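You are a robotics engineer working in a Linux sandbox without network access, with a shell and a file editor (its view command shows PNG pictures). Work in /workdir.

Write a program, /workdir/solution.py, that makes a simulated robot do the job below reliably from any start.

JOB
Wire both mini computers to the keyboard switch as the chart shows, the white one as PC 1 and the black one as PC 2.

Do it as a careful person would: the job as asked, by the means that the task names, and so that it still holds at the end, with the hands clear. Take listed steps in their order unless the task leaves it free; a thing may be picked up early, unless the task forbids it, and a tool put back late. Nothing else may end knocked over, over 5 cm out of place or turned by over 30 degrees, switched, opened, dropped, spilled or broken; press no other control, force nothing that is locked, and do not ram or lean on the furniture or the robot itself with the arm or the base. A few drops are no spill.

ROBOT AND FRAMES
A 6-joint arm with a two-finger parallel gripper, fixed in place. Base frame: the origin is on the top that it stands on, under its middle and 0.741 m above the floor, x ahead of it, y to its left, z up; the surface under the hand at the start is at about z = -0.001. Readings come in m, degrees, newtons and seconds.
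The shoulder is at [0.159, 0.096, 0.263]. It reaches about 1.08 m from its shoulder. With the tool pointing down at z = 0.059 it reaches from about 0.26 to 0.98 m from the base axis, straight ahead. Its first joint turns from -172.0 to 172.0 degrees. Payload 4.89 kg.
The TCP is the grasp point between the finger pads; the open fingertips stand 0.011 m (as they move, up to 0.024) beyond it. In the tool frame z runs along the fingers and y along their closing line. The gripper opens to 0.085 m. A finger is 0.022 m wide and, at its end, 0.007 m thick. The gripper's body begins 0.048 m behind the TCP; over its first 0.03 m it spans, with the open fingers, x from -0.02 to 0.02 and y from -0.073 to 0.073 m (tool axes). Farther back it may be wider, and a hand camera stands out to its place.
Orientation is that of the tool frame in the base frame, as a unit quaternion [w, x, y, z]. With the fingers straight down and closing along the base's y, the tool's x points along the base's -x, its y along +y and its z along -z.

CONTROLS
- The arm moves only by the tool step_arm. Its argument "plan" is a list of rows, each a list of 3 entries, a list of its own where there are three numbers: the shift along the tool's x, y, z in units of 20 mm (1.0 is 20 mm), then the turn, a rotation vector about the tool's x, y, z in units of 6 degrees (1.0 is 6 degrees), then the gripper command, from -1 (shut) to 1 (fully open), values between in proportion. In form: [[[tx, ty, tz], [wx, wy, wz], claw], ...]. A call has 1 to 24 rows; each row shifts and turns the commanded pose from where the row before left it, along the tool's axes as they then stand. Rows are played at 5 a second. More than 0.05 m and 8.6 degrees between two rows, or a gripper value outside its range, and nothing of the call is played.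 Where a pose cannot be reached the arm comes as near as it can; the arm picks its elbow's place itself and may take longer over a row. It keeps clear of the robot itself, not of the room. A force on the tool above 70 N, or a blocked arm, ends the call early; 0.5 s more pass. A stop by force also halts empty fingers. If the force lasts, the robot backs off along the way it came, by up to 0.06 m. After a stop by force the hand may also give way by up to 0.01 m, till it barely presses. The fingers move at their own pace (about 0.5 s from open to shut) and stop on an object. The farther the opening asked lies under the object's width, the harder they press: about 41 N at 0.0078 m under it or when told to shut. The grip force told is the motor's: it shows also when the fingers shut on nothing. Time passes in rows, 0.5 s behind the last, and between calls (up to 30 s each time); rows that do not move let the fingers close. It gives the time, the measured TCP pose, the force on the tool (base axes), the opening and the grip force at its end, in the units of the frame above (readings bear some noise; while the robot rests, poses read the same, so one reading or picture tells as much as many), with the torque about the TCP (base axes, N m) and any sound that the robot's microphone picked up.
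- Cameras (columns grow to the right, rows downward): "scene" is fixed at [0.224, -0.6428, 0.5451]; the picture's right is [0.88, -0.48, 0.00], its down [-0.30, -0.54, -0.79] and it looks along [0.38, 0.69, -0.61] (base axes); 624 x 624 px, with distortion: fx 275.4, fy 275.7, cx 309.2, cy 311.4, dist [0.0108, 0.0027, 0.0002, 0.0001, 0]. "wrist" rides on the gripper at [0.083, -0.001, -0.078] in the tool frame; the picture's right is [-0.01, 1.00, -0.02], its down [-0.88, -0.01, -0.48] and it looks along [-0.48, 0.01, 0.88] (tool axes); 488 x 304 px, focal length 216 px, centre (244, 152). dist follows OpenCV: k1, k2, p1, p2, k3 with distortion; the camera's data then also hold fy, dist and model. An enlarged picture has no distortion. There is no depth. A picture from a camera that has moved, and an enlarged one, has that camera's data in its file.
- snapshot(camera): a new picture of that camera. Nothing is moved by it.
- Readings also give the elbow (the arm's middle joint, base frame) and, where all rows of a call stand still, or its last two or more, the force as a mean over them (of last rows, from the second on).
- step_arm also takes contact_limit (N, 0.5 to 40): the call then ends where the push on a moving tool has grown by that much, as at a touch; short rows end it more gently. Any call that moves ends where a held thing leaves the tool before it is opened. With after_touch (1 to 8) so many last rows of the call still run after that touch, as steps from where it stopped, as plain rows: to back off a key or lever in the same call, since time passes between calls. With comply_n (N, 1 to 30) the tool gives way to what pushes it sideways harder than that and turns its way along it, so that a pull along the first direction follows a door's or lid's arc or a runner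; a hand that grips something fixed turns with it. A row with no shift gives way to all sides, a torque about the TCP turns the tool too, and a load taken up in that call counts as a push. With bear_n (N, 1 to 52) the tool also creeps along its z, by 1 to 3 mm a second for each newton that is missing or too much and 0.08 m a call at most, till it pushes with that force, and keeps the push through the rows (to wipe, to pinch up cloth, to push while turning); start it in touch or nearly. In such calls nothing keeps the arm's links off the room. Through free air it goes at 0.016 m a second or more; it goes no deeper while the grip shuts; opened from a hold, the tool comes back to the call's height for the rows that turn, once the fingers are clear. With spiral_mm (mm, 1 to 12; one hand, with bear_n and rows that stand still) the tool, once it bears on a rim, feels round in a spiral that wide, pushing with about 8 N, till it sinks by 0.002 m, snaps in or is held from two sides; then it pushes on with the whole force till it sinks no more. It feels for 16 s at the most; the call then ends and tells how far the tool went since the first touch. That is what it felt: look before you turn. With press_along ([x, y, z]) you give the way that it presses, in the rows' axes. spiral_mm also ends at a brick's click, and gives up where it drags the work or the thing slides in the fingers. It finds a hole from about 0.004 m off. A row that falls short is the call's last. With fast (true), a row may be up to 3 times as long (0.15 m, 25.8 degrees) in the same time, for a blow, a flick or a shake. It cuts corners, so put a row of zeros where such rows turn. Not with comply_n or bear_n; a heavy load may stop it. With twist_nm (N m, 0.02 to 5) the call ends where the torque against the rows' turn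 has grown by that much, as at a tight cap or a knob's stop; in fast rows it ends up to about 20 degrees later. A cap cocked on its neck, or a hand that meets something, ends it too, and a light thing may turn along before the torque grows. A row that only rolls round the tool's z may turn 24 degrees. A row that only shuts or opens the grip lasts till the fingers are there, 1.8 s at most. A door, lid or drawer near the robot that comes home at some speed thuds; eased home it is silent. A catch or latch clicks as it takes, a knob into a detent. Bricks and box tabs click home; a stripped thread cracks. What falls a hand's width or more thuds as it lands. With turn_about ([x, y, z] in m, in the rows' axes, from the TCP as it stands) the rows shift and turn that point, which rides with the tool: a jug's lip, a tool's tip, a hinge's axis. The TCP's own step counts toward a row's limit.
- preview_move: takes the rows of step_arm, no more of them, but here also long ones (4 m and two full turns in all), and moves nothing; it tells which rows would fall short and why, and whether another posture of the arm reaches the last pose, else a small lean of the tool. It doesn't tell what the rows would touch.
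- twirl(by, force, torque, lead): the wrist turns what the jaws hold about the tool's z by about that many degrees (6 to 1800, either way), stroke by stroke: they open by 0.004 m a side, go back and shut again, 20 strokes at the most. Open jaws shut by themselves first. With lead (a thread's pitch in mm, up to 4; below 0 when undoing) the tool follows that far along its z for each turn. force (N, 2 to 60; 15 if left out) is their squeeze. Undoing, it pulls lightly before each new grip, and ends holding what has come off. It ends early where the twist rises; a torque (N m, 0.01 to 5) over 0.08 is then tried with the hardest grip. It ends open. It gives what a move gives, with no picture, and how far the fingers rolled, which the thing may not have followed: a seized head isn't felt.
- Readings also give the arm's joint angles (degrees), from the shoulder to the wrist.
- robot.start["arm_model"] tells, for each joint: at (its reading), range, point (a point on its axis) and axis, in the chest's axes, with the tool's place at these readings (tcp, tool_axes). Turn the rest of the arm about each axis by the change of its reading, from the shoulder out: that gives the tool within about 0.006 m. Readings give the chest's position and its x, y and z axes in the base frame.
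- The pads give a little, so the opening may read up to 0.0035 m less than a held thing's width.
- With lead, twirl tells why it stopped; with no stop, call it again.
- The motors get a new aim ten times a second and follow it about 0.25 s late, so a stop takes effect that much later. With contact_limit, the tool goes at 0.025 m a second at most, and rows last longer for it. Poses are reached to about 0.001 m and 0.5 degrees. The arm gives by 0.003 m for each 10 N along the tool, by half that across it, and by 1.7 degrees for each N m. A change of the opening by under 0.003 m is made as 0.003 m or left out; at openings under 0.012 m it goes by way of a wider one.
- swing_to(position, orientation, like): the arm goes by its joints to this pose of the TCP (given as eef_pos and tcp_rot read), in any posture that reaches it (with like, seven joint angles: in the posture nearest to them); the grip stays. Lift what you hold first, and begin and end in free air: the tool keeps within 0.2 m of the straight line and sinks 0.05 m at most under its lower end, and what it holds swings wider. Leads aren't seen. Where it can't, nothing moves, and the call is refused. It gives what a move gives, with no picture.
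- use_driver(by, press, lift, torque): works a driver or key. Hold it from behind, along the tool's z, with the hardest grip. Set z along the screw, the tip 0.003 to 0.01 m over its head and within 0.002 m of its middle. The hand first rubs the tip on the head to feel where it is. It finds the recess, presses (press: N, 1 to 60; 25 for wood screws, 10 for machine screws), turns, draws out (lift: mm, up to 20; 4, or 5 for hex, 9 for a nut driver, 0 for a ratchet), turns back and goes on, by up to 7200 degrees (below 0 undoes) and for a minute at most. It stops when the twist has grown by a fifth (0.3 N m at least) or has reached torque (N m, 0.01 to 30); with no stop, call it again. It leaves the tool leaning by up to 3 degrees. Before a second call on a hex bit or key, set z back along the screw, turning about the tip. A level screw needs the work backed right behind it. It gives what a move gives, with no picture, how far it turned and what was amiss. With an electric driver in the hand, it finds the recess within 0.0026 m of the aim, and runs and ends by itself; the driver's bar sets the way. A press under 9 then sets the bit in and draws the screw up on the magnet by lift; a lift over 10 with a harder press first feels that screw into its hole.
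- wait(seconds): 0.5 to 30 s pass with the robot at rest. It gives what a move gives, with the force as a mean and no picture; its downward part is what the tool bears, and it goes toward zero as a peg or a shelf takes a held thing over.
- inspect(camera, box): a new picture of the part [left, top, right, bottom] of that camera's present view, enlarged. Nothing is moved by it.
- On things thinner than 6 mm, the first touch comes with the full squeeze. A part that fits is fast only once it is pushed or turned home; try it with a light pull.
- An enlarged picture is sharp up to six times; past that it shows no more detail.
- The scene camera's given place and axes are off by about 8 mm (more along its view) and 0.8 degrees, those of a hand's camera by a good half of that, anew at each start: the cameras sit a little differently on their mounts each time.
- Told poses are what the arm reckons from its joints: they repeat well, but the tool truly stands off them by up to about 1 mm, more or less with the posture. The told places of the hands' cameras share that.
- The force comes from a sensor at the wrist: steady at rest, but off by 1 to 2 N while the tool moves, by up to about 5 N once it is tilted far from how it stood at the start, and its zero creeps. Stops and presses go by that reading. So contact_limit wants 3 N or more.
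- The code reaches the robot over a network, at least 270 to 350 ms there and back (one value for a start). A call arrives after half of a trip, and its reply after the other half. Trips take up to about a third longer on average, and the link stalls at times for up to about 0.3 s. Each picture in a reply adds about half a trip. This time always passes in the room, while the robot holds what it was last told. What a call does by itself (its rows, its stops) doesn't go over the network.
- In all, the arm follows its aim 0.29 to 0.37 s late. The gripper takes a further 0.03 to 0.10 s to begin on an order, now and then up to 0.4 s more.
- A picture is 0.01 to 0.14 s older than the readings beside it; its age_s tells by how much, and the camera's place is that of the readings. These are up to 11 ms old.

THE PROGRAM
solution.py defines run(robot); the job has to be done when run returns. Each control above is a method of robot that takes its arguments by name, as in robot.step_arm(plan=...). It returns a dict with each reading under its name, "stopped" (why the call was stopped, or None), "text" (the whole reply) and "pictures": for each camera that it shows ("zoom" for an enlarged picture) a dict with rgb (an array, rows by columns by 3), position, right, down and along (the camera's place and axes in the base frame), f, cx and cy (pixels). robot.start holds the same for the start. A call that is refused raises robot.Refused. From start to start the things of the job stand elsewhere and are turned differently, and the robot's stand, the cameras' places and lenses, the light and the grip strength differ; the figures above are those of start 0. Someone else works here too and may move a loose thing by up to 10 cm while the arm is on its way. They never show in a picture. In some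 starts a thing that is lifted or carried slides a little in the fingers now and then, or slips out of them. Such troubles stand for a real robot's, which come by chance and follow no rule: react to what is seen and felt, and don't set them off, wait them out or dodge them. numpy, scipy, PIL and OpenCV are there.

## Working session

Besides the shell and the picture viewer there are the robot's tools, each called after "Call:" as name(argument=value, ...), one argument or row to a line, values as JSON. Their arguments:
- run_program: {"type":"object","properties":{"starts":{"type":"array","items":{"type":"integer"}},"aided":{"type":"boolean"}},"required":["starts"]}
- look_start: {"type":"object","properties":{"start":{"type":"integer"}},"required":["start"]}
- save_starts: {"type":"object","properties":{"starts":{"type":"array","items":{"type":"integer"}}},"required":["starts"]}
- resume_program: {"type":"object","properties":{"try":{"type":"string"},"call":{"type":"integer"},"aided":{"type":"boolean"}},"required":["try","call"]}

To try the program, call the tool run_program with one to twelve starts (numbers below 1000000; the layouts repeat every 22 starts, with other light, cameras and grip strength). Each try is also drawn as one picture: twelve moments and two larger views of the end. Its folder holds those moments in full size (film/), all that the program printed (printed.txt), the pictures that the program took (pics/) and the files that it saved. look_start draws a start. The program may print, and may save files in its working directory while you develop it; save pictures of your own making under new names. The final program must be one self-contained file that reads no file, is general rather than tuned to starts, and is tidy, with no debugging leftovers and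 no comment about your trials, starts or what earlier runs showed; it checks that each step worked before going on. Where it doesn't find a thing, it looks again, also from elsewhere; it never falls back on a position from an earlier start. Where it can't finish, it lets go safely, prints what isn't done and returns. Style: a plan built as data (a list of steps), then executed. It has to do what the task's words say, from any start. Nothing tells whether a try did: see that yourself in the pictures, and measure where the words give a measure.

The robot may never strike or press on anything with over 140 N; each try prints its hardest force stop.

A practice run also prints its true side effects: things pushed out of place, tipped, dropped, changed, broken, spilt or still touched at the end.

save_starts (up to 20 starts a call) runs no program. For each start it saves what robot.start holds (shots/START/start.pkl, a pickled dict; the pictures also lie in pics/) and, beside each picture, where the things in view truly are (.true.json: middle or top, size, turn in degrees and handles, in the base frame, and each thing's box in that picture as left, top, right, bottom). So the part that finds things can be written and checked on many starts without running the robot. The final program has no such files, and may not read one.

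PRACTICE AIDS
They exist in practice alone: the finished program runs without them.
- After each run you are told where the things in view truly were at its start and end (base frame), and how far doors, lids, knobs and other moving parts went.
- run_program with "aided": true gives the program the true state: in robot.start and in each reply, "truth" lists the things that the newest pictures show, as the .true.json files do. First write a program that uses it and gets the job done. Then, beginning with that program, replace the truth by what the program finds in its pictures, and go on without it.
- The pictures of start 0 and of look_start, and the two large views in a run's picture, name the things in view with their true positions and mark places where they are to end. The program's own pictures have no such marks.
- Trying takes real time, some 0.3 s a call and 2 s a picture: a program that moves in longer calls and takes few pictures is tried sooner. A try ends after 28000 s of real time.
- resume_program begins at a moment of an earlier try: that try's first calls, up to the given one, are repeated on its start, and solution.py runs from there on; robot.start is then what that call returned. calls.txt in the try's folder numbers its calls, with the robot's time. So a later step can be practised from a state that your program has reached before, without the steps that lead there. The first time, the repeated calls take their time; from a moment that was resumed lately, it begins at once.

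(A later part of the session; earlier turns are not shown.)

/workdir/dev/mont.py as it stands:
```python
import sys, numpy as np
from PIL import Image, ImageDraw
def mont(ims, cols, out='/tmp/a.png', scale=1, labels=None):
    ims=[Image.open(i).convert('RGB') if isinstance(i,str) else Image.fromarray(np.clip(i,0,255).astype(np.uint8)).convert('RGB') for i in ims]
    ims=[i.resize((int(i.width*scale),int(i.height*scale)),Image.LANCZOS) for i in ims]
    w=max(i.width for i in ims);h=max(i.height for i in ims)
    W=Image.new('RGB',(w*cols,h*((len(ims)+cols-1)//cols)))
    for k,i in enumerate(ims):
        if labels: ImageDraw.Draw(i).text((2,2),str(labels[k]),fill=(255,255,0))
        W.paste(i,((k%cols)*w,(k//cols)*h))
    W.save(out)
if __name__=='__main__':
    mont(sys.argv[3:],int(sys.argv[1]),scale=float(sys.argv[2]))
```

Call:
run_program(
  starts=[1,8,0],
  aided=true,
)

```text
start 1: the program ran to its end; ended at 900 s after 524 calls; force stops 0; side effects: none; picture: runs/014_start1/film.png
truly, at the start (base frame, m): red video lead middle [0.456, 0.037, 0.001]; red video plug middle [0.334, 0.058, 0.004], turned 63.0 degrees; red video plug middle [0.366, 0.122, 0.005], turned 64.0 degrees; blue usb lead middle [0.426, 0.105, 0.002]; blue usb plug middle [0.346, 0.205, 0.003], turned 31.0 degrees; blue usb plug middle [0.391, 0.209, 0.003], turned 27.0 degrees; red video lead middle [0.636, 0.207, 0.001]; red video plug middle [0.564, 0.28, 0.004], turned 19.0 degrees; red video plug middle [0.571, 0.318, 0.004], turned 60.0 degrees; blue usb lead middle [0.721, 0.332, 0.001]; blue usb plug middle [0.624, 0.446, 0.003], turned 32.0 degrees; blue usb plug middle [0.749, 0.436, 0.003], turned 25.0 degrees; wiring chart middle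 [0.255, 0.463, 0.131], turned 49.0 degrees
truly, at the end (base frame, m): red video lead middle [0.452, 0.015, 0.002]; red video plug middle [0.338, 0.022, 0.004], turned 68.0 degrees; red video plug middle [0.337, 0.047, 0.005], turned 86.0 degrees; blue usb lead middle [0.413, 0.089, 0.008]; blue usb plug middle [0.276, 0.138, 0.035], turned 47.0 degrees; blue usb plug middle [0.408, 0.217, 0.003], turned 21.0 degrees; red video lead middle [0.636, 0.207, 0.001]; red video plug middle [0.564, 0.28, 0.004], turned 19.0 degrees; red video plug middle [0.571, 0.318, 0.004], turned 60.0 degrees; blue usb lead middle [0.638, 0.295, 0.01]; blue usb plug middle [0.477, 0.339, 0.036], turned 45.0 degrees; blue usb plug middle [0.741, 0.437, 0.003], turned -17.0 degrees
the USB socket of PC 1: the plug did not go in
the USB socket of PC 1: the plug did not go in
the USB socket of PC 1: the fingers did not close squarely on the plug
the USB socket of PC 1: the fingers did not close squarely on the plug
the video socket of PC 1: something lay under a finger
the video socket of PC 1: something lay under a finger
the video socket of PC 1: the arm did not get through
the video socket of PC 1: something lay under a finger
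Traceback (most recent call last):
  File "solution.py", line 1591, in run
    try: _run(SPY)
         ~~~~^^^^^
  File "solution.py", line 1540, in run
    execute([step for step in plan if step.socket not in wiring.home], wiring)
    ~~~~~~~^^^^^^^^^^^^^^^^^^^^^^^^^^^^^^^^^^^^^^^^^^^^^^^^^^^^^^^^^^^^^^^^^^^
  File "solution.py", line 1523, in execute
    getattr(wiring, step.action)(step.socket)
    ~~~~~~~~~~~~~~~~~~~~~~~~~~~~^^^^^^^^^^^^^
  File "solution.py", line 1483, in connect
    self.plug_in(socket)
    ~~~~~~~~~~~~^^^^^^^^
  File "solution.py", line 1438, in plug_in
    plug = self.fetch(socket, first)
  File "solution.py", line 1402, in fetch
    plug = self.plug_for(socket, self.survey(socket.colour))
                                 ~~~~~~~~~~~^^^^^^^^^^^^^^^
  File "solution.py", line 1239, in survey
    self.arm.grip(FULL_OPENING)
    ~~~~~~~~~~~~~^^^^^^^^^^^^^^
  File "solution.py", line 285, in grip
    self.follow([self.aim])
    ~~~~~~~~~~~^^^^^^^^^^^^
  File "solution.py", line 226, in follow
    reply = self.robot.step_arm(plan=self.rows(part), **options)
  File "solution.py", line 1555, in call
    if s.time>LIMIT: raise SystemError('dev time limit')
                     ^^^^^^^^^^^^^^^^^^^^^^^^^^^^^^^^^^^
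SystemError: dev time limit
real 852 cpu 31

start 8: the program ran to its end; ended at 901 s after 566 calls; force stops 0; side effects: none; picture: runs/014_start8/film.png
truly, at the start (base frame, m): red video lead middle [0.409, 0.106, -0.003]; red video plug middle [0.277, 0.121, 0.0], turned 66.0 degrees; red video plug middle [0.336, 0.191, 0.0], turned 102.0 degrees; blue usb lead middle [0.377, 0.426, -0.003]; blue usb plug middle [0.331, 0.33, -0.001], turned 156.0 degrees; blue usb plug middle [0.263, 0.352, -0.001], turned 130.0 degrees; red video lead middle [0.384, 0.532, -0.003]; red video plug middle [0.28, 0.476, 0.0], turned 102.0 degrees; red video plug middle [0.256, 0.536, 0.0], turned 102.0 degrees; blue usb lead middle [0.47, 0.672, -0.003]; blue usb plug middle [0.354, 0.623, -0.001], turned 82.0 degrees; blue usb plug middle [0.354, 0.683, -0.001], turned 109.0 degrees; wiring chart middle [-0.006, 0.534, 0.126], turned 88.0 degrees
truly, at the end (base frame, m): red video lead middle [0.409, 0.106, -0.003]; red video plug middle [0.277, 0.121, 0.0], turned 66.0 degrees; red video plug middle [0.336, 0.191, 0.0], turned 102.0 degrees; blue usb lead middle [0.374, 0.408, 0.007]; blue usb plug middle [0.321, 0.313, -0.001], turned 138.0 degrees; blue usb plug middle [0.228, 0.404, 0.034], turned 87.0 degrees; red video lead middle [0.393, 0.601, 0.006]; red video plug middle [0.294, 0.55, 0.0], turned 85.0 degrees; red video plug middle [0.258, 0.644, 0.034], turned 83.0 degrees; blue usb lead middle [0.47, 0.672, -0.003]; blue usb plug middle [0.354, 0.623, -0.001], turned 82.0 degrees; blue usb plug middle [0.354, 0.683, -0.001], turned 109.0 degrees; wiring chart middle [-0.006, 0.534, 0.126], turned 88.0 degrees
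the USB socket of the black computer: the hand cannot reach the socket
the USB socket of the black computer: the hand cannot reach the socket
the USB socket of the black computer: the hand cannot reach the socket
the USB socket of the black computer: the hand cannot reach the socket
the video socket of the black computer: the plug did not go in
the video socket of the black computer: the plug did not go in
the video socket of PC 2: the plug did not go in
the video socket of PC 2: the plug did not go in
Traceback (most recent call last):
  File "solution.py", line 1591, in run
    try: _run(SPY)
         ~~~~^^^^^
  File "solution.py", line 1540, in run
    execute([step for step in plan if step.socket not in wiring.home], wiring)
    ~~~~~~~^^^^^^^^^^^^^^^^^^^^^^^^^^^^^^^^^^^^^^^^^^^^^^^^^^^^^^^^^^^^^^^^^^^
  File "solution.py", line 1523, in execute
    getattr(wiring, step.action)(step.socket)
    ~~~~~~~~~~~~~~~~~~~~~~~~~~~~^^^^^^^^^^^^^
  File "solution.py", line 1483, in connect
    self.plug_in(socket)
    ~~~~~~~~~~~~^^^^^^^^
  File "solution.py", line 1438, in plug_in
    plug = self.fetch(socket, first)
  File "solution.py", line 1409, in fetch
    self.hand.pick(plug, *grasp)
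    ~~~~~~~~~~~~~~^^^^^^^^^^^^^^
  File "solution.py", line 1067, in pick
    rise = self.grip_at(goal, opening, to_table=True)
  File "solution.py", line 1054, in grip_at
    arm.follow([goal.shifted(UP * height) for height in heights], contact_limit=4)
    ~~~~~~~~~~^^^^^^^^^^^^^^^^^^^^^^^^^^^^^^^^^^^^^^^^^^^^^^^^^^^^^^^^^^^^^^^^^^^^
  File "solution.py", line 226, in follow
    reply = self.robot.step_arm(plan=self.rows(part), **options)
  File "solution.py", line 1555, in call
    if s.time>LIMIT: raise SystemError('dev time limit')
                     ^^^^^^^^^^^^^^^^^^^^^^^^^^^^^^^^^^^
SystemError: dev time limit
real 903 cpu 35

start 0: the program ran to its end; ended at 900 s after 546 calls; force stops 0; side effects: the hand isn't clear of ks usb lead one b; picture: runs/014_start0/film.png
truly, at the start (base frame, m): red video lead middle [0.207, -0.296, 0.001]; red video plug middle [0.273, -0.165, 0.005], turned -43.0 degrees; red video plug middle [0.301, -0.269, 0.005], turned -14.0 degrees; blue usb lead middle [0.373, -0.242, 0.001]; blue usb plug middle [0.328, -0.122, 0.004], turned 10.0 degrees; blue usb plug middle [0.418, -0.127, 0.004], turned -16.0 degrees; red video lead middle [0.542, -0.248, 0.003]; red video plug middle [0.505, -0.127, 0.005], turned -12.0 degrees; red video plug middle [0.59, -0.138, 0.005], turned 4.0 degrees; blue usb lead middle [0.638, -0.323, 0.001]; blue usb plug middle [0.584, -0.196, 0.004], turned 12.0 degrees; blue usb plug middle [0.731, -0.224, 0.004], turned -26.0 degrees; wiring chart middle [0.471, 0.137, 0.13], turned -3.0 degrees
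truly, at the end (base frame, m): red video lead middle [0.202, -0.265, 0.008]; red video plug middle [0.205, -0.099, 0.035], turned -5.0 degrees; red video plug middle [0.319, -0.259, 0.005], turned -23.0 degrees; blue usb lead middle [0.369, -0.258, 0.001]; blue usb plug middle [0.329, -0.123, 0.004], turned 9.0 degrees; blue usb plug middle [0.399, -0.16, 0.004], turned 2.0 degrees; red video lead middle [0.554, -0.269, 0.003]; red video plug middle [0.518, -0.168, 0.005], turned -8.0 degrees; red video plug middle [0.589, -0.138, 0.005], turned -1.0 degrees; blue usb lead middle [0.638, -0.323, 0.001]; blue usb plug middle [0.584, -0.196, 0.004], turned 11.0 degrees; blue usb plug middle [0.731, -0.224, 0.004], turned -26.0 degrees; wiring chart middle [0.471, 0.137, 0.13], turned -3.0 degrees
the video socket of PC 2: the plug slid in the fingers
the video socket of PC 2: the plug did not go in
the video socket of PC 2: the plug did not go in
the video socket of PC 2: the plug did not go in
the USB socket of PC 1: the plug did not go in
Traceback (most recent call last):
  File "solution.py", line 1591, in run
    try: _run(SPY)
         ~~~~^^^^^
  File "solution.py", line 1540, in run
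    execute([step for step in plan if step.socket not in wiring.home], wiring)
    ~~~~~~~^^^^^^^^^^^^^^^^^^^^^^^^^^^^^^^^^^^^^^^^^^^^^^^^^^^^^^^^^^^^^^^^^^^
  File "solution.py", line 1523, in execute
    getattr(wiring, step.action)(step.socket)
    ~~~~~~~~~~~~~~~~~~~~~~~~~~~~^^^^^^^^^^^^^
  File "solution.py", line 1483, in connect
    self.plug_in(socket)
    ~~~~~~~~~~~~^^^^^^^^
  File "solution.py", line 1438, in plug_in
    plug = self.fetch(socket, first)
  File "solution.py", line 1409, in fetch
    self.hand.pick(plug, *grasp)
    ~~~~~~~~~~~~~~^^^^^^^^^^^^^^
  File "solution.py", line 1067, in pick
    rise = self.grip_at(goal, opening, to_table=True)
  File "solution.py", line 1061, in grip_at
    arm.grip(0)
    ~~~~~~~~^^^
  File "solution.py", line 285, in grip
    self.follow([self.aim])
    ~~~~~~~~~~~^^^^^^^^^^^^
  File "solution.py", line 226, in follow
    reply = self.robot.step_arm(plan=self.rows(part), **options)
  File "solution.py", line 1555, in call
    if s.time>LIMIT: raise SystemError('dev time limit')
                     ^^^^^^^^^^^^^^^^^^^^^^^^^^^^^^^^^^^
SystemError: dev time limit
real 855 cpu 26
```

```bash
cd /workdir; cat runs/014_start1/out.txt | cut -c1-150
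```

```text
[60 83] bench [ 0.4164  0.297  -0.0015] 45.01 0.9251 [ 2.82 -2.4   2.28  0.03 -0.14 -0.21]
[65 92] survey 1.30(3/57) 1.29(3/60) 1.28(3/46) 1.27(4/46)
[70 98] survey 1.33(2/85) 1.33(4/69) 1.30(4/74) 1.29(2/66)
[70 98] == connect the USB socket of the white computer
[75 104] survey 1.33(2/85) 1.33(4/68) 1.30(4/73) 1.28(2/66)
[81 115] close [-0.115 -0.016] -14 1.38 0.89 dz -0.6 [3.9 0.2 0.1] T[ 0.6  0.  -0.1] y0 t90
[81 115] lean 18 gap 6.0
[84 124] touch -0.4 F0.4
[87 128] grip rise 0.2 F-0.1 open 16.0 (15.7) 90N
[88 128] hand -0.08 1.00 T[ 0.6 -0.5  0.3] y-1 t90
[92 134] hand -0.03 0.83 T[0.4 0.2 0.6] y-1 t91
[103 155] push 10.2/1,-0,-0 8.0/1,1,3 6.9/6,-1,6 5.9/5,4,18 5.2/9,3,7 4.9/16,4,6 4.8/19,2,5 4.3/25,1,-1 []
[104 157]   centred [0.6 2. ]
[109 164] gap [-5.1 -0.7] 0.91 T[-5.9 -0.4  2.7] y1 t85
[122 187] push 8.3/1,-1,-0 7.0/0,-1,-0 5.3/2,-1,-1 4.9/7,-0,-1 4.4/11,1,-2 3.7/16,2,-2 3.0/18,2,-3 -0.0/15,1,-4 ['snap']
[129 197] gap [-0.5 -0.9] 0.91 T[-0.2 -0.4  1.7] y1 t87
[129 197] == connect the USB socket of PC 2
[134 204] survey S(4/69) 1.33(4/96) 1.30(2/85) 1.29(2/67)
[140 215] close [ 0.253 -0.042] -13 1.37 0.89 dz -0.7 [3.6 0.1 0.1] T[ 0.2  0.5 -0.1] y0 t90
[140 215] lean 12 gap 6.0
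[143 224] touch -0.3 F0.3
[146 228] grip rise 0.3 F-0.6 open 16.0 (15.7) 90N
[147 228] hand 0.07 1.00 T[0.4 0.1 0.4] y-1 t90
[151 235] hand -0.55 0.83 T[-0.   0.3  0.4] y-1 t90
[160 253] push 9.8/-0,-0,0 7.7/1,-1,-0 6.9/4,1,-0 6.1/8,2,-0 6.0/14,2,-2 5.8/19,3,-2 []
[161 254]   centred [ 0.3 -0.2]
[169 268] push 9.7/-0,0,1 8.7/3,1,0 8.5/10,1,-0 8.4/14,2,-1 8.3/20,2,-2 []
[170 270]   centred [0.2 1.3]
[179 286] push 9.5/-0,-0,0 7.5/1,0,1 6.5/4,0,1 6.0/8,2,0 5.8/14,2,-0 5.8/18,4,2 []
[180 288]   centred [ 0.3 -1.2]
[189 304] push 9.4/-0,0,-0 8.2/2,0,-3 6.4/4,-1,-4 5.8/8,-1,-4 6.0/15,-1,-3 5.8/19,0,-3 []
[190 305]   centred [ 1.7 -0.8]
[198 319] push 9.0/0,-1,0 8.7/5,-1,-0 8.5/10,1,-1 8.4/16,1,-2 8.1/20,2,-2 []
[199 321]   centred [-1.7 -0.2]
[206 333] push 9.2/0,0,0 8.5/7,-1,-0 8.5/11,0,-1 8.3/17,0,-2 []
[207 334]   centred [0.  2.7]
[216 350] push 9.0/0,-0,2 8.0/4,0,4 6.7/6,2,4 6.1/7,1,3 4.1/8,1,1 1.4/7,-0,1 ['snap']
[217 352]   centred [ 0.1 -2.1]
[222 358] gap [-1.5 -0.6] 0.91 T[-1.6 -0.5  0.6] y-0 t90
[243 396] push 8.2/-0,-0,-0 6.2/0,-0,-0 4.3/1,-0,-1 2.3/-0,0,-0 0.8/1,-0,-1 0.4/7,-1,-1 -0.3/9,-0,-1 -1.3/15,0,-2 -1.5/19,-0,-2 -1.6/23,0,-4 -1.8/29,0
[250 406] gap [-0.1 -0.6] 0.9 T[-0.2 -0.5  0.6] y-0 t91
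[250 406] == connect the USB socket of PC 1
[255 413] survey S(3/34) S(2/73) 1.34(2/35) 1.34(4/63)
[261 423] close [-0.079 -0.043] -23 1.39 0.90 dz -0.7 [3.6 0.2 0.1] T[ 0.   1.  -0.1] y-1 t90
[261 423] lean 12 gap 6.0
[264 432] touch -0.3 F0.5
[267 437] grip rise 0.3 F-0.8 open 16.0 (15.7) 90N
[268 437] hand -0.44 0.92 T[0.1 0.1 0.4] y-1 t90
[272 443] hand 0.44 1.00 T[ 0.7 -0.6  0.6] y-1 t90
[279 456] push 8.5/0,-0,0 8.1/7,0,-1 8.0/12,2,-1 7.8/18,2,-2 []
[280 458]   centred [ 0.1 -0.2]
[287 470] push 8.5/1,-0,1 8.2/8,0,0 8.0/12,1,-0 7.8/18,1,-2 []
[288 471]   centred [0.1 1.3]
[295 484] push 8.3/1,-0,-0 8.1/7,0,-1 7.9/14,-1,-3 7.9/18,1,-3 []
[296 485]   centred [ 0.  -1.7]
[303 497] push 8.2/3,-1,-0 7.9/11,-1,-2 7.8/14,0,-2 7.6/21,0,0 []
[304 498]   centred [ 1.7 -0.2]
[311 510] push 8.1/4,-0,-1 7.9/9,-0,-2 7.8/13,1,-2 7.7/20,0,-3 []
[312 512]   centred [-1.8 -0.3]
[319 524] push 8.0/4,-0,-1 7.8/12,2,-1 7.7/14,1,-2 7.6/20,0,-3 []
[320 525]   centred [0.1 2.5]
[327 538] push 8.0/4,-0,-0 7.9/7,1,-1 7.7/14,1,-2 7.5/20,1,0 []
[328 539]   centred [ 0.1 -2.9]
[330 543] aside [-0.06 -0.07]
[334 551] !! the plug did not go in
[337 556] == connect the USB socket of PC 1
[342 563] survey S(4/29) S(2/68) 1.35(2/30) 1.31(4/62)
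[348 573] close [-0.053 -0.059] -22 1.39 0.89 dz -0.7 [3.6 0.2 0.1] T[ 0.3  0.5 -0.1] y0 t90
[348 573] lean 12 gap 6.0
[351 582] touch 0.3 F0.0
[354 586] grip rise 0.9 F-0.8 open 15.7 (15.7) 89N
[355 586] hand 0.23 0.92 T[ 0.3  0.4 -0.3] y1 t90
[359 592] hand -0.21 0.92 T[ 0.2 -0.5  0.1] y0 t90
[366 606] push 7.7/4,1,-1 7.6/7,1,-0 7.3/13,1,-2 7.3/19,0,-3 []
[367 608]   centred [ 0.1 -0.3]
[374 620] push 7.9/4,2,0 7.6/11,2,-1 7.5/14,3,-2 7.3/18,0,-3 []
[375 621]   centred [0.3 1.2]
[383 635] push 7.3/3,0,-3 6.1/4,1,-3 5.6/9,3,-1 5.3/14,4,-1 5.0/21,3,-2 []
[384 636]   centred [ 0.5 -1.9]
[391 649] push 8.0/5,1,0 7.7/11,1,-1 7.6/15,2,-1 7.3/21,2,-2 []
[392 650]   centred [ 2.1 -0.2]
[398 660] push 7.8/4,2,-0 7.5/11,2,-1 7.3/16,2,-2 []
[399 662]   centred [-1.5 -0.1]
[405 672] push 7.7/4,2,-0 7.5/11,2,-2 7.2/16,1,-2 []
[406 673]   centred [0.2 2.6]
[412 683] push 7.6/5,-0,-1 7.3/11,2,-1 7.1/16,2,-2 []
[413 685]   centred [ 0.1 -3. ]
[415 689] aside [-0.045 -0.07 ]
[419 696] !! the plug did not go in
[422 702] == connect the USB socket of PC 1
[427 708] survey S(3/28) S(2/66) 1.34(2/29) 1.33(3/61)
[433 718] close [-0.046 -0.063] -24 1.39 0.89 dz -0.4 [3.5 0.4 0.1] T[-0.1  0.2 -0.1] y-0 t90
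[433 718] lean 12 gap 6.0
[436 728] touch 0.9 F-0.1
[439 732] grip rise 1.5 F1.2 open 0.0 (15.7) 70N
[439 732] !! the fingers did not close squarely on the plug
[442 738] == connect the USB socket of PC 1
[447 745] survey S(3/29) S(2/67) 1.34(2/30) 1.31(3/62)
[453 755] close [-0.054 -0.057] -25 1.37 0.90 dz -0.9 [3.4 0.1 0. ] T[ 0.8  0.7 -0.1] y-0 t90
[453 755] lean 12 gap 6.0
[456 764] touch 1.7 F0.4
[459 768] grip rise 2.3 F-0.4 open 0.0 (15.7) 68N
[459 768] !! the fingers did not close squarely on the plug
[462 774] == connect the video socket of PC 1
[467 781] survey 1.28(4/59) 1.10(3/63) 1.10(3/53) 0.93(3/70)
[473 792] close [-0.233 -0.12 ] 41 1.34 0.85 dz 0.9 [ 1.4  3.8 -0. ] T[-0.5  0.2  0.9] y-0 t86
[473 792] free up 0.107 0 0 [-0.159 -0.191 -0.056 -0.133]
[476 803] touch 3.2 F0.1
[476 803] !! something lay under a finger
[479 809] == connect the video socket of PC 1
[484 815] survey 1.28(4/59) 1.12(3/62) 1.12(3/53) 0.95(4/70)
[490 827] close [-0.233 -0.12 ] 41 1.34 0.85 dz 1.4 [ 1.2  3.7 -0.1] T[-0.4 -0.1  0.9] y-0 t86
[490 827] free up 0.107 0 0 [-0.159 -0.191 -0.043 -0.205]
[493 837] touch 3.4 F0.3
[493 837] !! something lay under a finger
[496 843] == connect the video socket of PC 1
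[501 850] survey 1.27(5/59) 1.11(3/53) 1.11(3/62) 0.96(3/70)
[502 856] !! the arm did not get through
[505 860] == connect the video socket of PC 1
[510 867] survey 1.28(4/59) 1.11(3/53) 1.10(3/63) 0.96(3/69)
[516 878] close [-0.233 -0.12 ] 41 1.34 0.86 dz 1.2 [ 1.8  3.6 -0.1] T[-0.4 -0.   0.9] y-0 t86
[516 878] free up 0.107 0 0 [-0.159 -0.191 -0.043 -0.205]
[519 889] touch 3.0 F0.0
[519 889] !! something lay under a finger
[522 895] == connect the video socket of the black computer
```

```bash
cd /workdir/dev && wc -l p*.py shim.py off.py && cat p1_base.py p2_arm.py
```

```text
   96 p1_base.py
  194 p2_arm.py
  111 p3_camera.py
  362 p4_devices.py
  218 p5_leads.py
  564 p6_job.py
   48 shim.py
   28 off.py
 1621 total
"""Wire a white and a black mini computer to a keyboard switch.

The hand camera is calibrated on the switch's lettering, the eight sockets are
triangulated and the four leads are traced.  From that a list of steps (one
plug, one socket each) is built and executed.  Lengths are in metres, forces in
newtons and angles in degrees.
"""
import itertools
from dataclasses import dataclass, field, replace

import cv2
import numpy as np
from scipy import ndimage, optimize, special
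from scipy.spatial.transform import Rotation

UP = np.array([0.0, 0.0, 1.0])
MM = 0.001


class Failed(Exception):
    """Something that was tried did not work."""


# ---------------------------------------------------------------- geometry

def unit(vector):
    return vector / np.linalg.norm(vector, axis=-1, keepdims=True)


def wrap(angle):
    return (angle + 180.0) % 360.0 - 180.0


def toward(heading):
    return np.array([np.cos(np.radians(heading)), np.sin(np.radians(heading)), 0.0])


def heading_of(vector):
    return np.degrees(np.arctan2(vector[1], vector[0]))


def turn(rotation_vector):
    return Rotation.from_rotvec(rotation_vector, degrees=True).as_matrix()


def turn_between(first, second):
    """Rotation vector, in the first axes, that leads to the second axes."""
    return Rotation.from_matrix(first.T @ second).as_rotvec(degrees=True)


def level_axes(heading):
    """Axes with x along the heading and z up."""
    return turn(UP * heading)


def tool_axes(heading, lean):
    """Fingers down, camera side toward the heading, wrist leaning back from it."""
    return level_axes(heading) @ turn([0, -lean, 0]) @ np.diag([1.0, -1.0, -1.0])


def box_corners(low, high):
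    return np.array(list(itertools.product(*zip(low, high))), float)


def box_distance(points, low, high):
    """Signed distance from points to an axis-aligned box."""
    excess = np.maximum(np.asarray(low) - points, points - np.asarray(high))
    return np.linalg.norm(np.maximum(excess, 0), axis=-1) + np.minimum(excess.max(-1), 0)


@dataclass(eq=False)
class Pose:
    place: np.ndarray
    axes: np.ndarray

    def out(self, points):
        """Points of this frame, in its parent frame."""
        return self.place + np.asarray(points) @ self.axes.T

    def into(self, points):
        return (np.asarray(points) - self.place) @ self.axes

    def __matmul__(self, other):
        return Pose(self.out(other.place), self.axes @ other.axes)

    def inverse(self):
        return Pose(-self.place @ self.axes, self.axes.T)

    def shifted(self, shift):
        return Pose(self.place + shift, self.axes)

    @property
    def heading(self):
        return heading_of(self.axes[:, 0])


# --------------------------------------------------------------------- arm

FULL_OPENING = 0.085
FINGER_END = 0.024
FINGER_ADVANCE = 0.0006
FINGER_HALF_WIDTH = 0.011
FINGER_THICKNESS = 0.007
MOUNTING_PLATE = ((-0.16, -0.22, 0.06), (0.15, 0.13, 0.10))
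MAST = ((-0.13, -0.19, 0.1), (-0.05, -0.115, 2))
WRIST_TO_COLUMN = 0.15


def hand_spheres(opening):
    """Rows of x, y, z, radius in the tool frame that fill the hand above its fingertips."""
    rows = [(0.078, 0, -0.088, 0.024), (0.052, 0, -0.108, 0.012)]
    rows += [(0, 0, z, 0.042) for z in (-0.125, -0.155, -0.185)]
    rows += [(-0.046, y, z, 0.013) for y in (-0.008, 0.008) for z in (-0.082, -0.11)]
    for side, x in itertools.product((-1, 1), (-0.008, 0.008)):
        pad = opening / 2
        knuckle, crank = np.array([pad + 0.018, -0.022]), np.array([0.054, -0.069])
        rows += [(x, side * (pad + 0.0035), z, 0.0035) for z in (0.012, 0.0, -0.01)]
        rows += [(x / 4, side * (pad + 0.009), z, 0.005) for z in (0.01, -0.004)]
        rows += [(x, side * y, z, 0.01) for y, z in np.linspace(knuckle, crank, 5)]
        rows += [(x, side * 0.018, z, 0.012) for z in (-0.03, -0.055, -0.08)]
    return np.array(rows)


class Kinematics:
    """The arm with its elbow up.  A posture is: first joint, the wrist's distance
    and height from the shoulder, and the three wrist angles."""

    def __init__(self, start):
        model = start["arm_model"]
        point, axis = np.array(model["point"]), np.array(model["axis"])
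        self.root = point[0] + start["chest position"]
        self.offset = (point[5] - point[0]) @ axis[1]
        self.upper = np.linalg.norm(np.cross(point[3] - point[1], axis[1]))
        self.fore = np.linalg.norm(np.cross(point[4] - point[3], axis[1]))
        self.wrist = abs((point[6] - point[5]) @ axis[5])
        self.hand = (model["tcp"] - point[5]) @ axis[6]
        self.roll_limit = model["range"][6][1]

    def posture(self, pose):
        along = pose.axes[:, 2]
        centre = pose.place - self.hand * along - self.root
        sine = self.offset / max(np.hypot(*centre[:2]), self.offset)
        first = heading_of(centre) - np.degrees(np.arcsin(sine))
        out, side = toward(first), toward(first + 90)
        link = unit(np.cross(along, side))
        wrist = centre - self.wrist * link
        return np.array([first, wrist @ out, wrist[2], heading_of([link @ out, link[2]]),
                         np.degrees(np.arcsin(along @ side)),
                         heading_of([-link @ pose.axes[:, 0], link @ pose.axes[:, 1]])])

    def pose(self, posture):
        first, distance, height, pitch, sway, roll = posture
        axes = tool_axes(first, pitch) @ turn([sway, 0, 0])
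        place = (self.root + distance * toward(first) + self.offset * toward(first + 90)
                 + height * UP + self.wrist * axes[:, 0] + self.hand * axes[:, 2])
        return Pose(place, axes @ turn([0, 0, roll + 180]))

    def reach_margin(self, posture):
        _, distance, height, _, _, roll = posture
        return min(np.hypot(max(distance, 0), max(height - 0.02, 0)) - WRIST_TO_COLUMN,
                   self.upper + self.fore - 0.012 - np.hypot(distance, height),
                   (self.roll_limit - 3 - abs(roll)) * 0.01)

    def link_spheres(self, posture):
        first, distance, height, pitch, _, _ = posture
        out, side = toward(first), self.offset * toward(first + 90)
        span = np.hypot(distance, height)
        cosine = (span ** 2 + self.upper ** 2 - self.fore ** 2) / (2 * span * self.upper)
        rise = np.arctan2(height, distance) + np.arccos(np.clip(cosine, -1, 1))
        elbow = self.upper * (np.cos(rise) * out + np.sin(rise) * UP)
        wrist = distance * out + height * UP
        centre = wrist + side + self.wrist * tool_axes(first, pitch)[:, 0]
        places = np.vstack([np.linspace(side + elbow / 4, side + elbow, 5),
                            np.linspace(elbow, wrist, 6), wrist + side, centre,
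                            np.linspace(elbow - side / 10, elbow + 1.15 * side, 4)])
        return np.column_stack([places + self.root, np.full(len(places), 0.055)])


class Arm:
    """Keeps the commanded pose, knows the obstacles and moves between them."""

    def __init__(self, robot):
        self.robot = robot
        self.model = Kinematics(robot.start)
        base = Pose(np.zeros(3), np.eye(3))
        self.obstacles = {"plate": (base, *MOUNTING_PLATE), "mast": (base, *MAST)}
        self.claw = 1.0
        self.heard = []
        self.note(robot.start)
        self.aim = self.pose

    def note(self, reply):
        w, x, y, z = reply["tcp_rot"]
        self.pose = Pose(np.array(reply["eef_pos"]), Rotation.from_quat([x, y, z, w]).as_matrix())
        self.force = np.array(reply["force"])
        self.opening = reply["opening"]
        if reply.get("heard"):
            self.heard.append(str(reply["heard"]))

    def snapped(self):
        return any("snap" in sound or "click" in sound for sound in self.heard)

    def clearance(self, pose, opening=None):
        """Least room that arm and hand have at a pose; below zero it cannot be taken."""
        posture = self.model.posture(pose)
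        hand = hand_spheres(self.opening if opening is None else opening)
        hand[:, :3] = pose.out(hand[:, :3])
        spheres = np.vstack([hand, self.model.link_spheres(posture)])
        column = hand[:, :3] - self.model.root
        column[:, 2] = np.maximum(column[:, 2] - 0.02, 0)
        rooms = [self.model.reach_margin(posture),
                 (np.linalg.norm(column, axis=1) - hand[:, 3]).min() - 0.076]
        for frame, low, high in self.obstacles.values():
            rooms.append((box_distance(frame.into(spheres[:, :3]), low, high) - spheres[:, 3]).min())
        return min(rooms)

    def rows(self, poses):
        return [[(here.into(there.place) / 0.02).tolist(),
                 (turn_between(here.axes, there.axes) / 6).tolist(), self.claw]
                for here, there in zip([self.aim] + poses, poses)]

    def follow(self, poses, **options):
        """Goes through the poses; returns False if a force or a block ended it early."""
        for index in range(0, len(poses), 24):
            part = poses[index:index + 24]
            reply = self.robot.step_arm(plan=self.rows(part), **options)
            self.note(reply)
            if reply["stopped"]:
                self.aim = self.pose if "measured" in reply["stopped"] else self.nearest_on(part)
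                return False
            self.aim = part[-1]
        return True

    def nearest_on(self, poses):
        """The pose on the way through the poses that is nearest to where the tool stands."""
        way = [pose for ends in zip([self.aim] + poses, poses) for pose in self.line(*ends, 0.1 * MM)]
        return min(way, key=lambda pose: np.linalg.norm(pose.place - self.pose.place))

    def line(self, start, goal, step):
        swing = turn_between(start.axes, goal.axes)
        shift = goal.place - start.place
        count = int(max(np.linalg.norm(shift) / step, np.linalg.norm(swing) / 7)) + 1
        return [Pose(start.place + part * shift, start.axes @ turn(part * swing))
                for part in np.arange(1, count + 1) / count]

    def arc(self, start, goal, step):
        """Poses from start to goal along which the posture changes evenly."""
        ends = self.model.posture(start), self.model.posture(goal)
        rough = [self.model.pose(posture) for posture in np.linspace(*ends, 9)]
        rate = max(max(np.linalg.norm(b.place - a.place) / step,
                       np.linalg.norm(turn_between(a.axes, b.axes)) / 7)
                   for a, b in zip(rough, rough[1:]))
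        between = np.linspace(*ends, int(8 * rate) + 2)[1:-1]
        return [self.model.pose(posture) for posture in between] + [goal]

    def route(self, goal, step):
        """The lowest way to the goal that keeps clear, or None."""
        needed = min(0.01, self.clearance(self.aim) - 2 * MM, self.clearance(goal) - 2 * MM)
        lowest = min(self.aim.place[2], goal.place[2])
        heights = lowest + np.array([0, 0.03, 0.06, 0.1, 0.15, 0.22, 0.3])
        for height, way in itertools.product(heights, (self.line, self.arc)):
            start, end = (pose.shifted(UP * max(height - pose.place[2], 0))
                          for pose in (self.aim, goal))
            poses = way(start, end, step)
            if start.place[2] > self.aim.place[2]:
                poses = self.line(self.aim, start, step) + poses
            if end.place[2] > goal.place[2]:
                poses += self.line(end, goal, step)
            if all(self.clearance(pose) >= needed for pose in poses):
                return poses
        return None

    def travel(self, goal, step=0.035):
        poses = self.route(goal, step)
        if poses is None:
            raise Failed("no clear way for the arm")
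        if not self.follow(poses) or np.linalg.norm(self.pose.place - goal.place) > 0.01:
            raise Failed("the arm did not get through")

    def slide(self, goal, step=0.01, **options):
        return self.follow(self.line(self.aim, goal, step), **options)

    def grip(self, opening):
        self.claw = float(np.clip(2 * opening / FULL_OPENING - 1, -1, 1))
        self.follow([self.aim])

    def rest(self):
        self.note(self.robot.wait(seconds=0.5))
```

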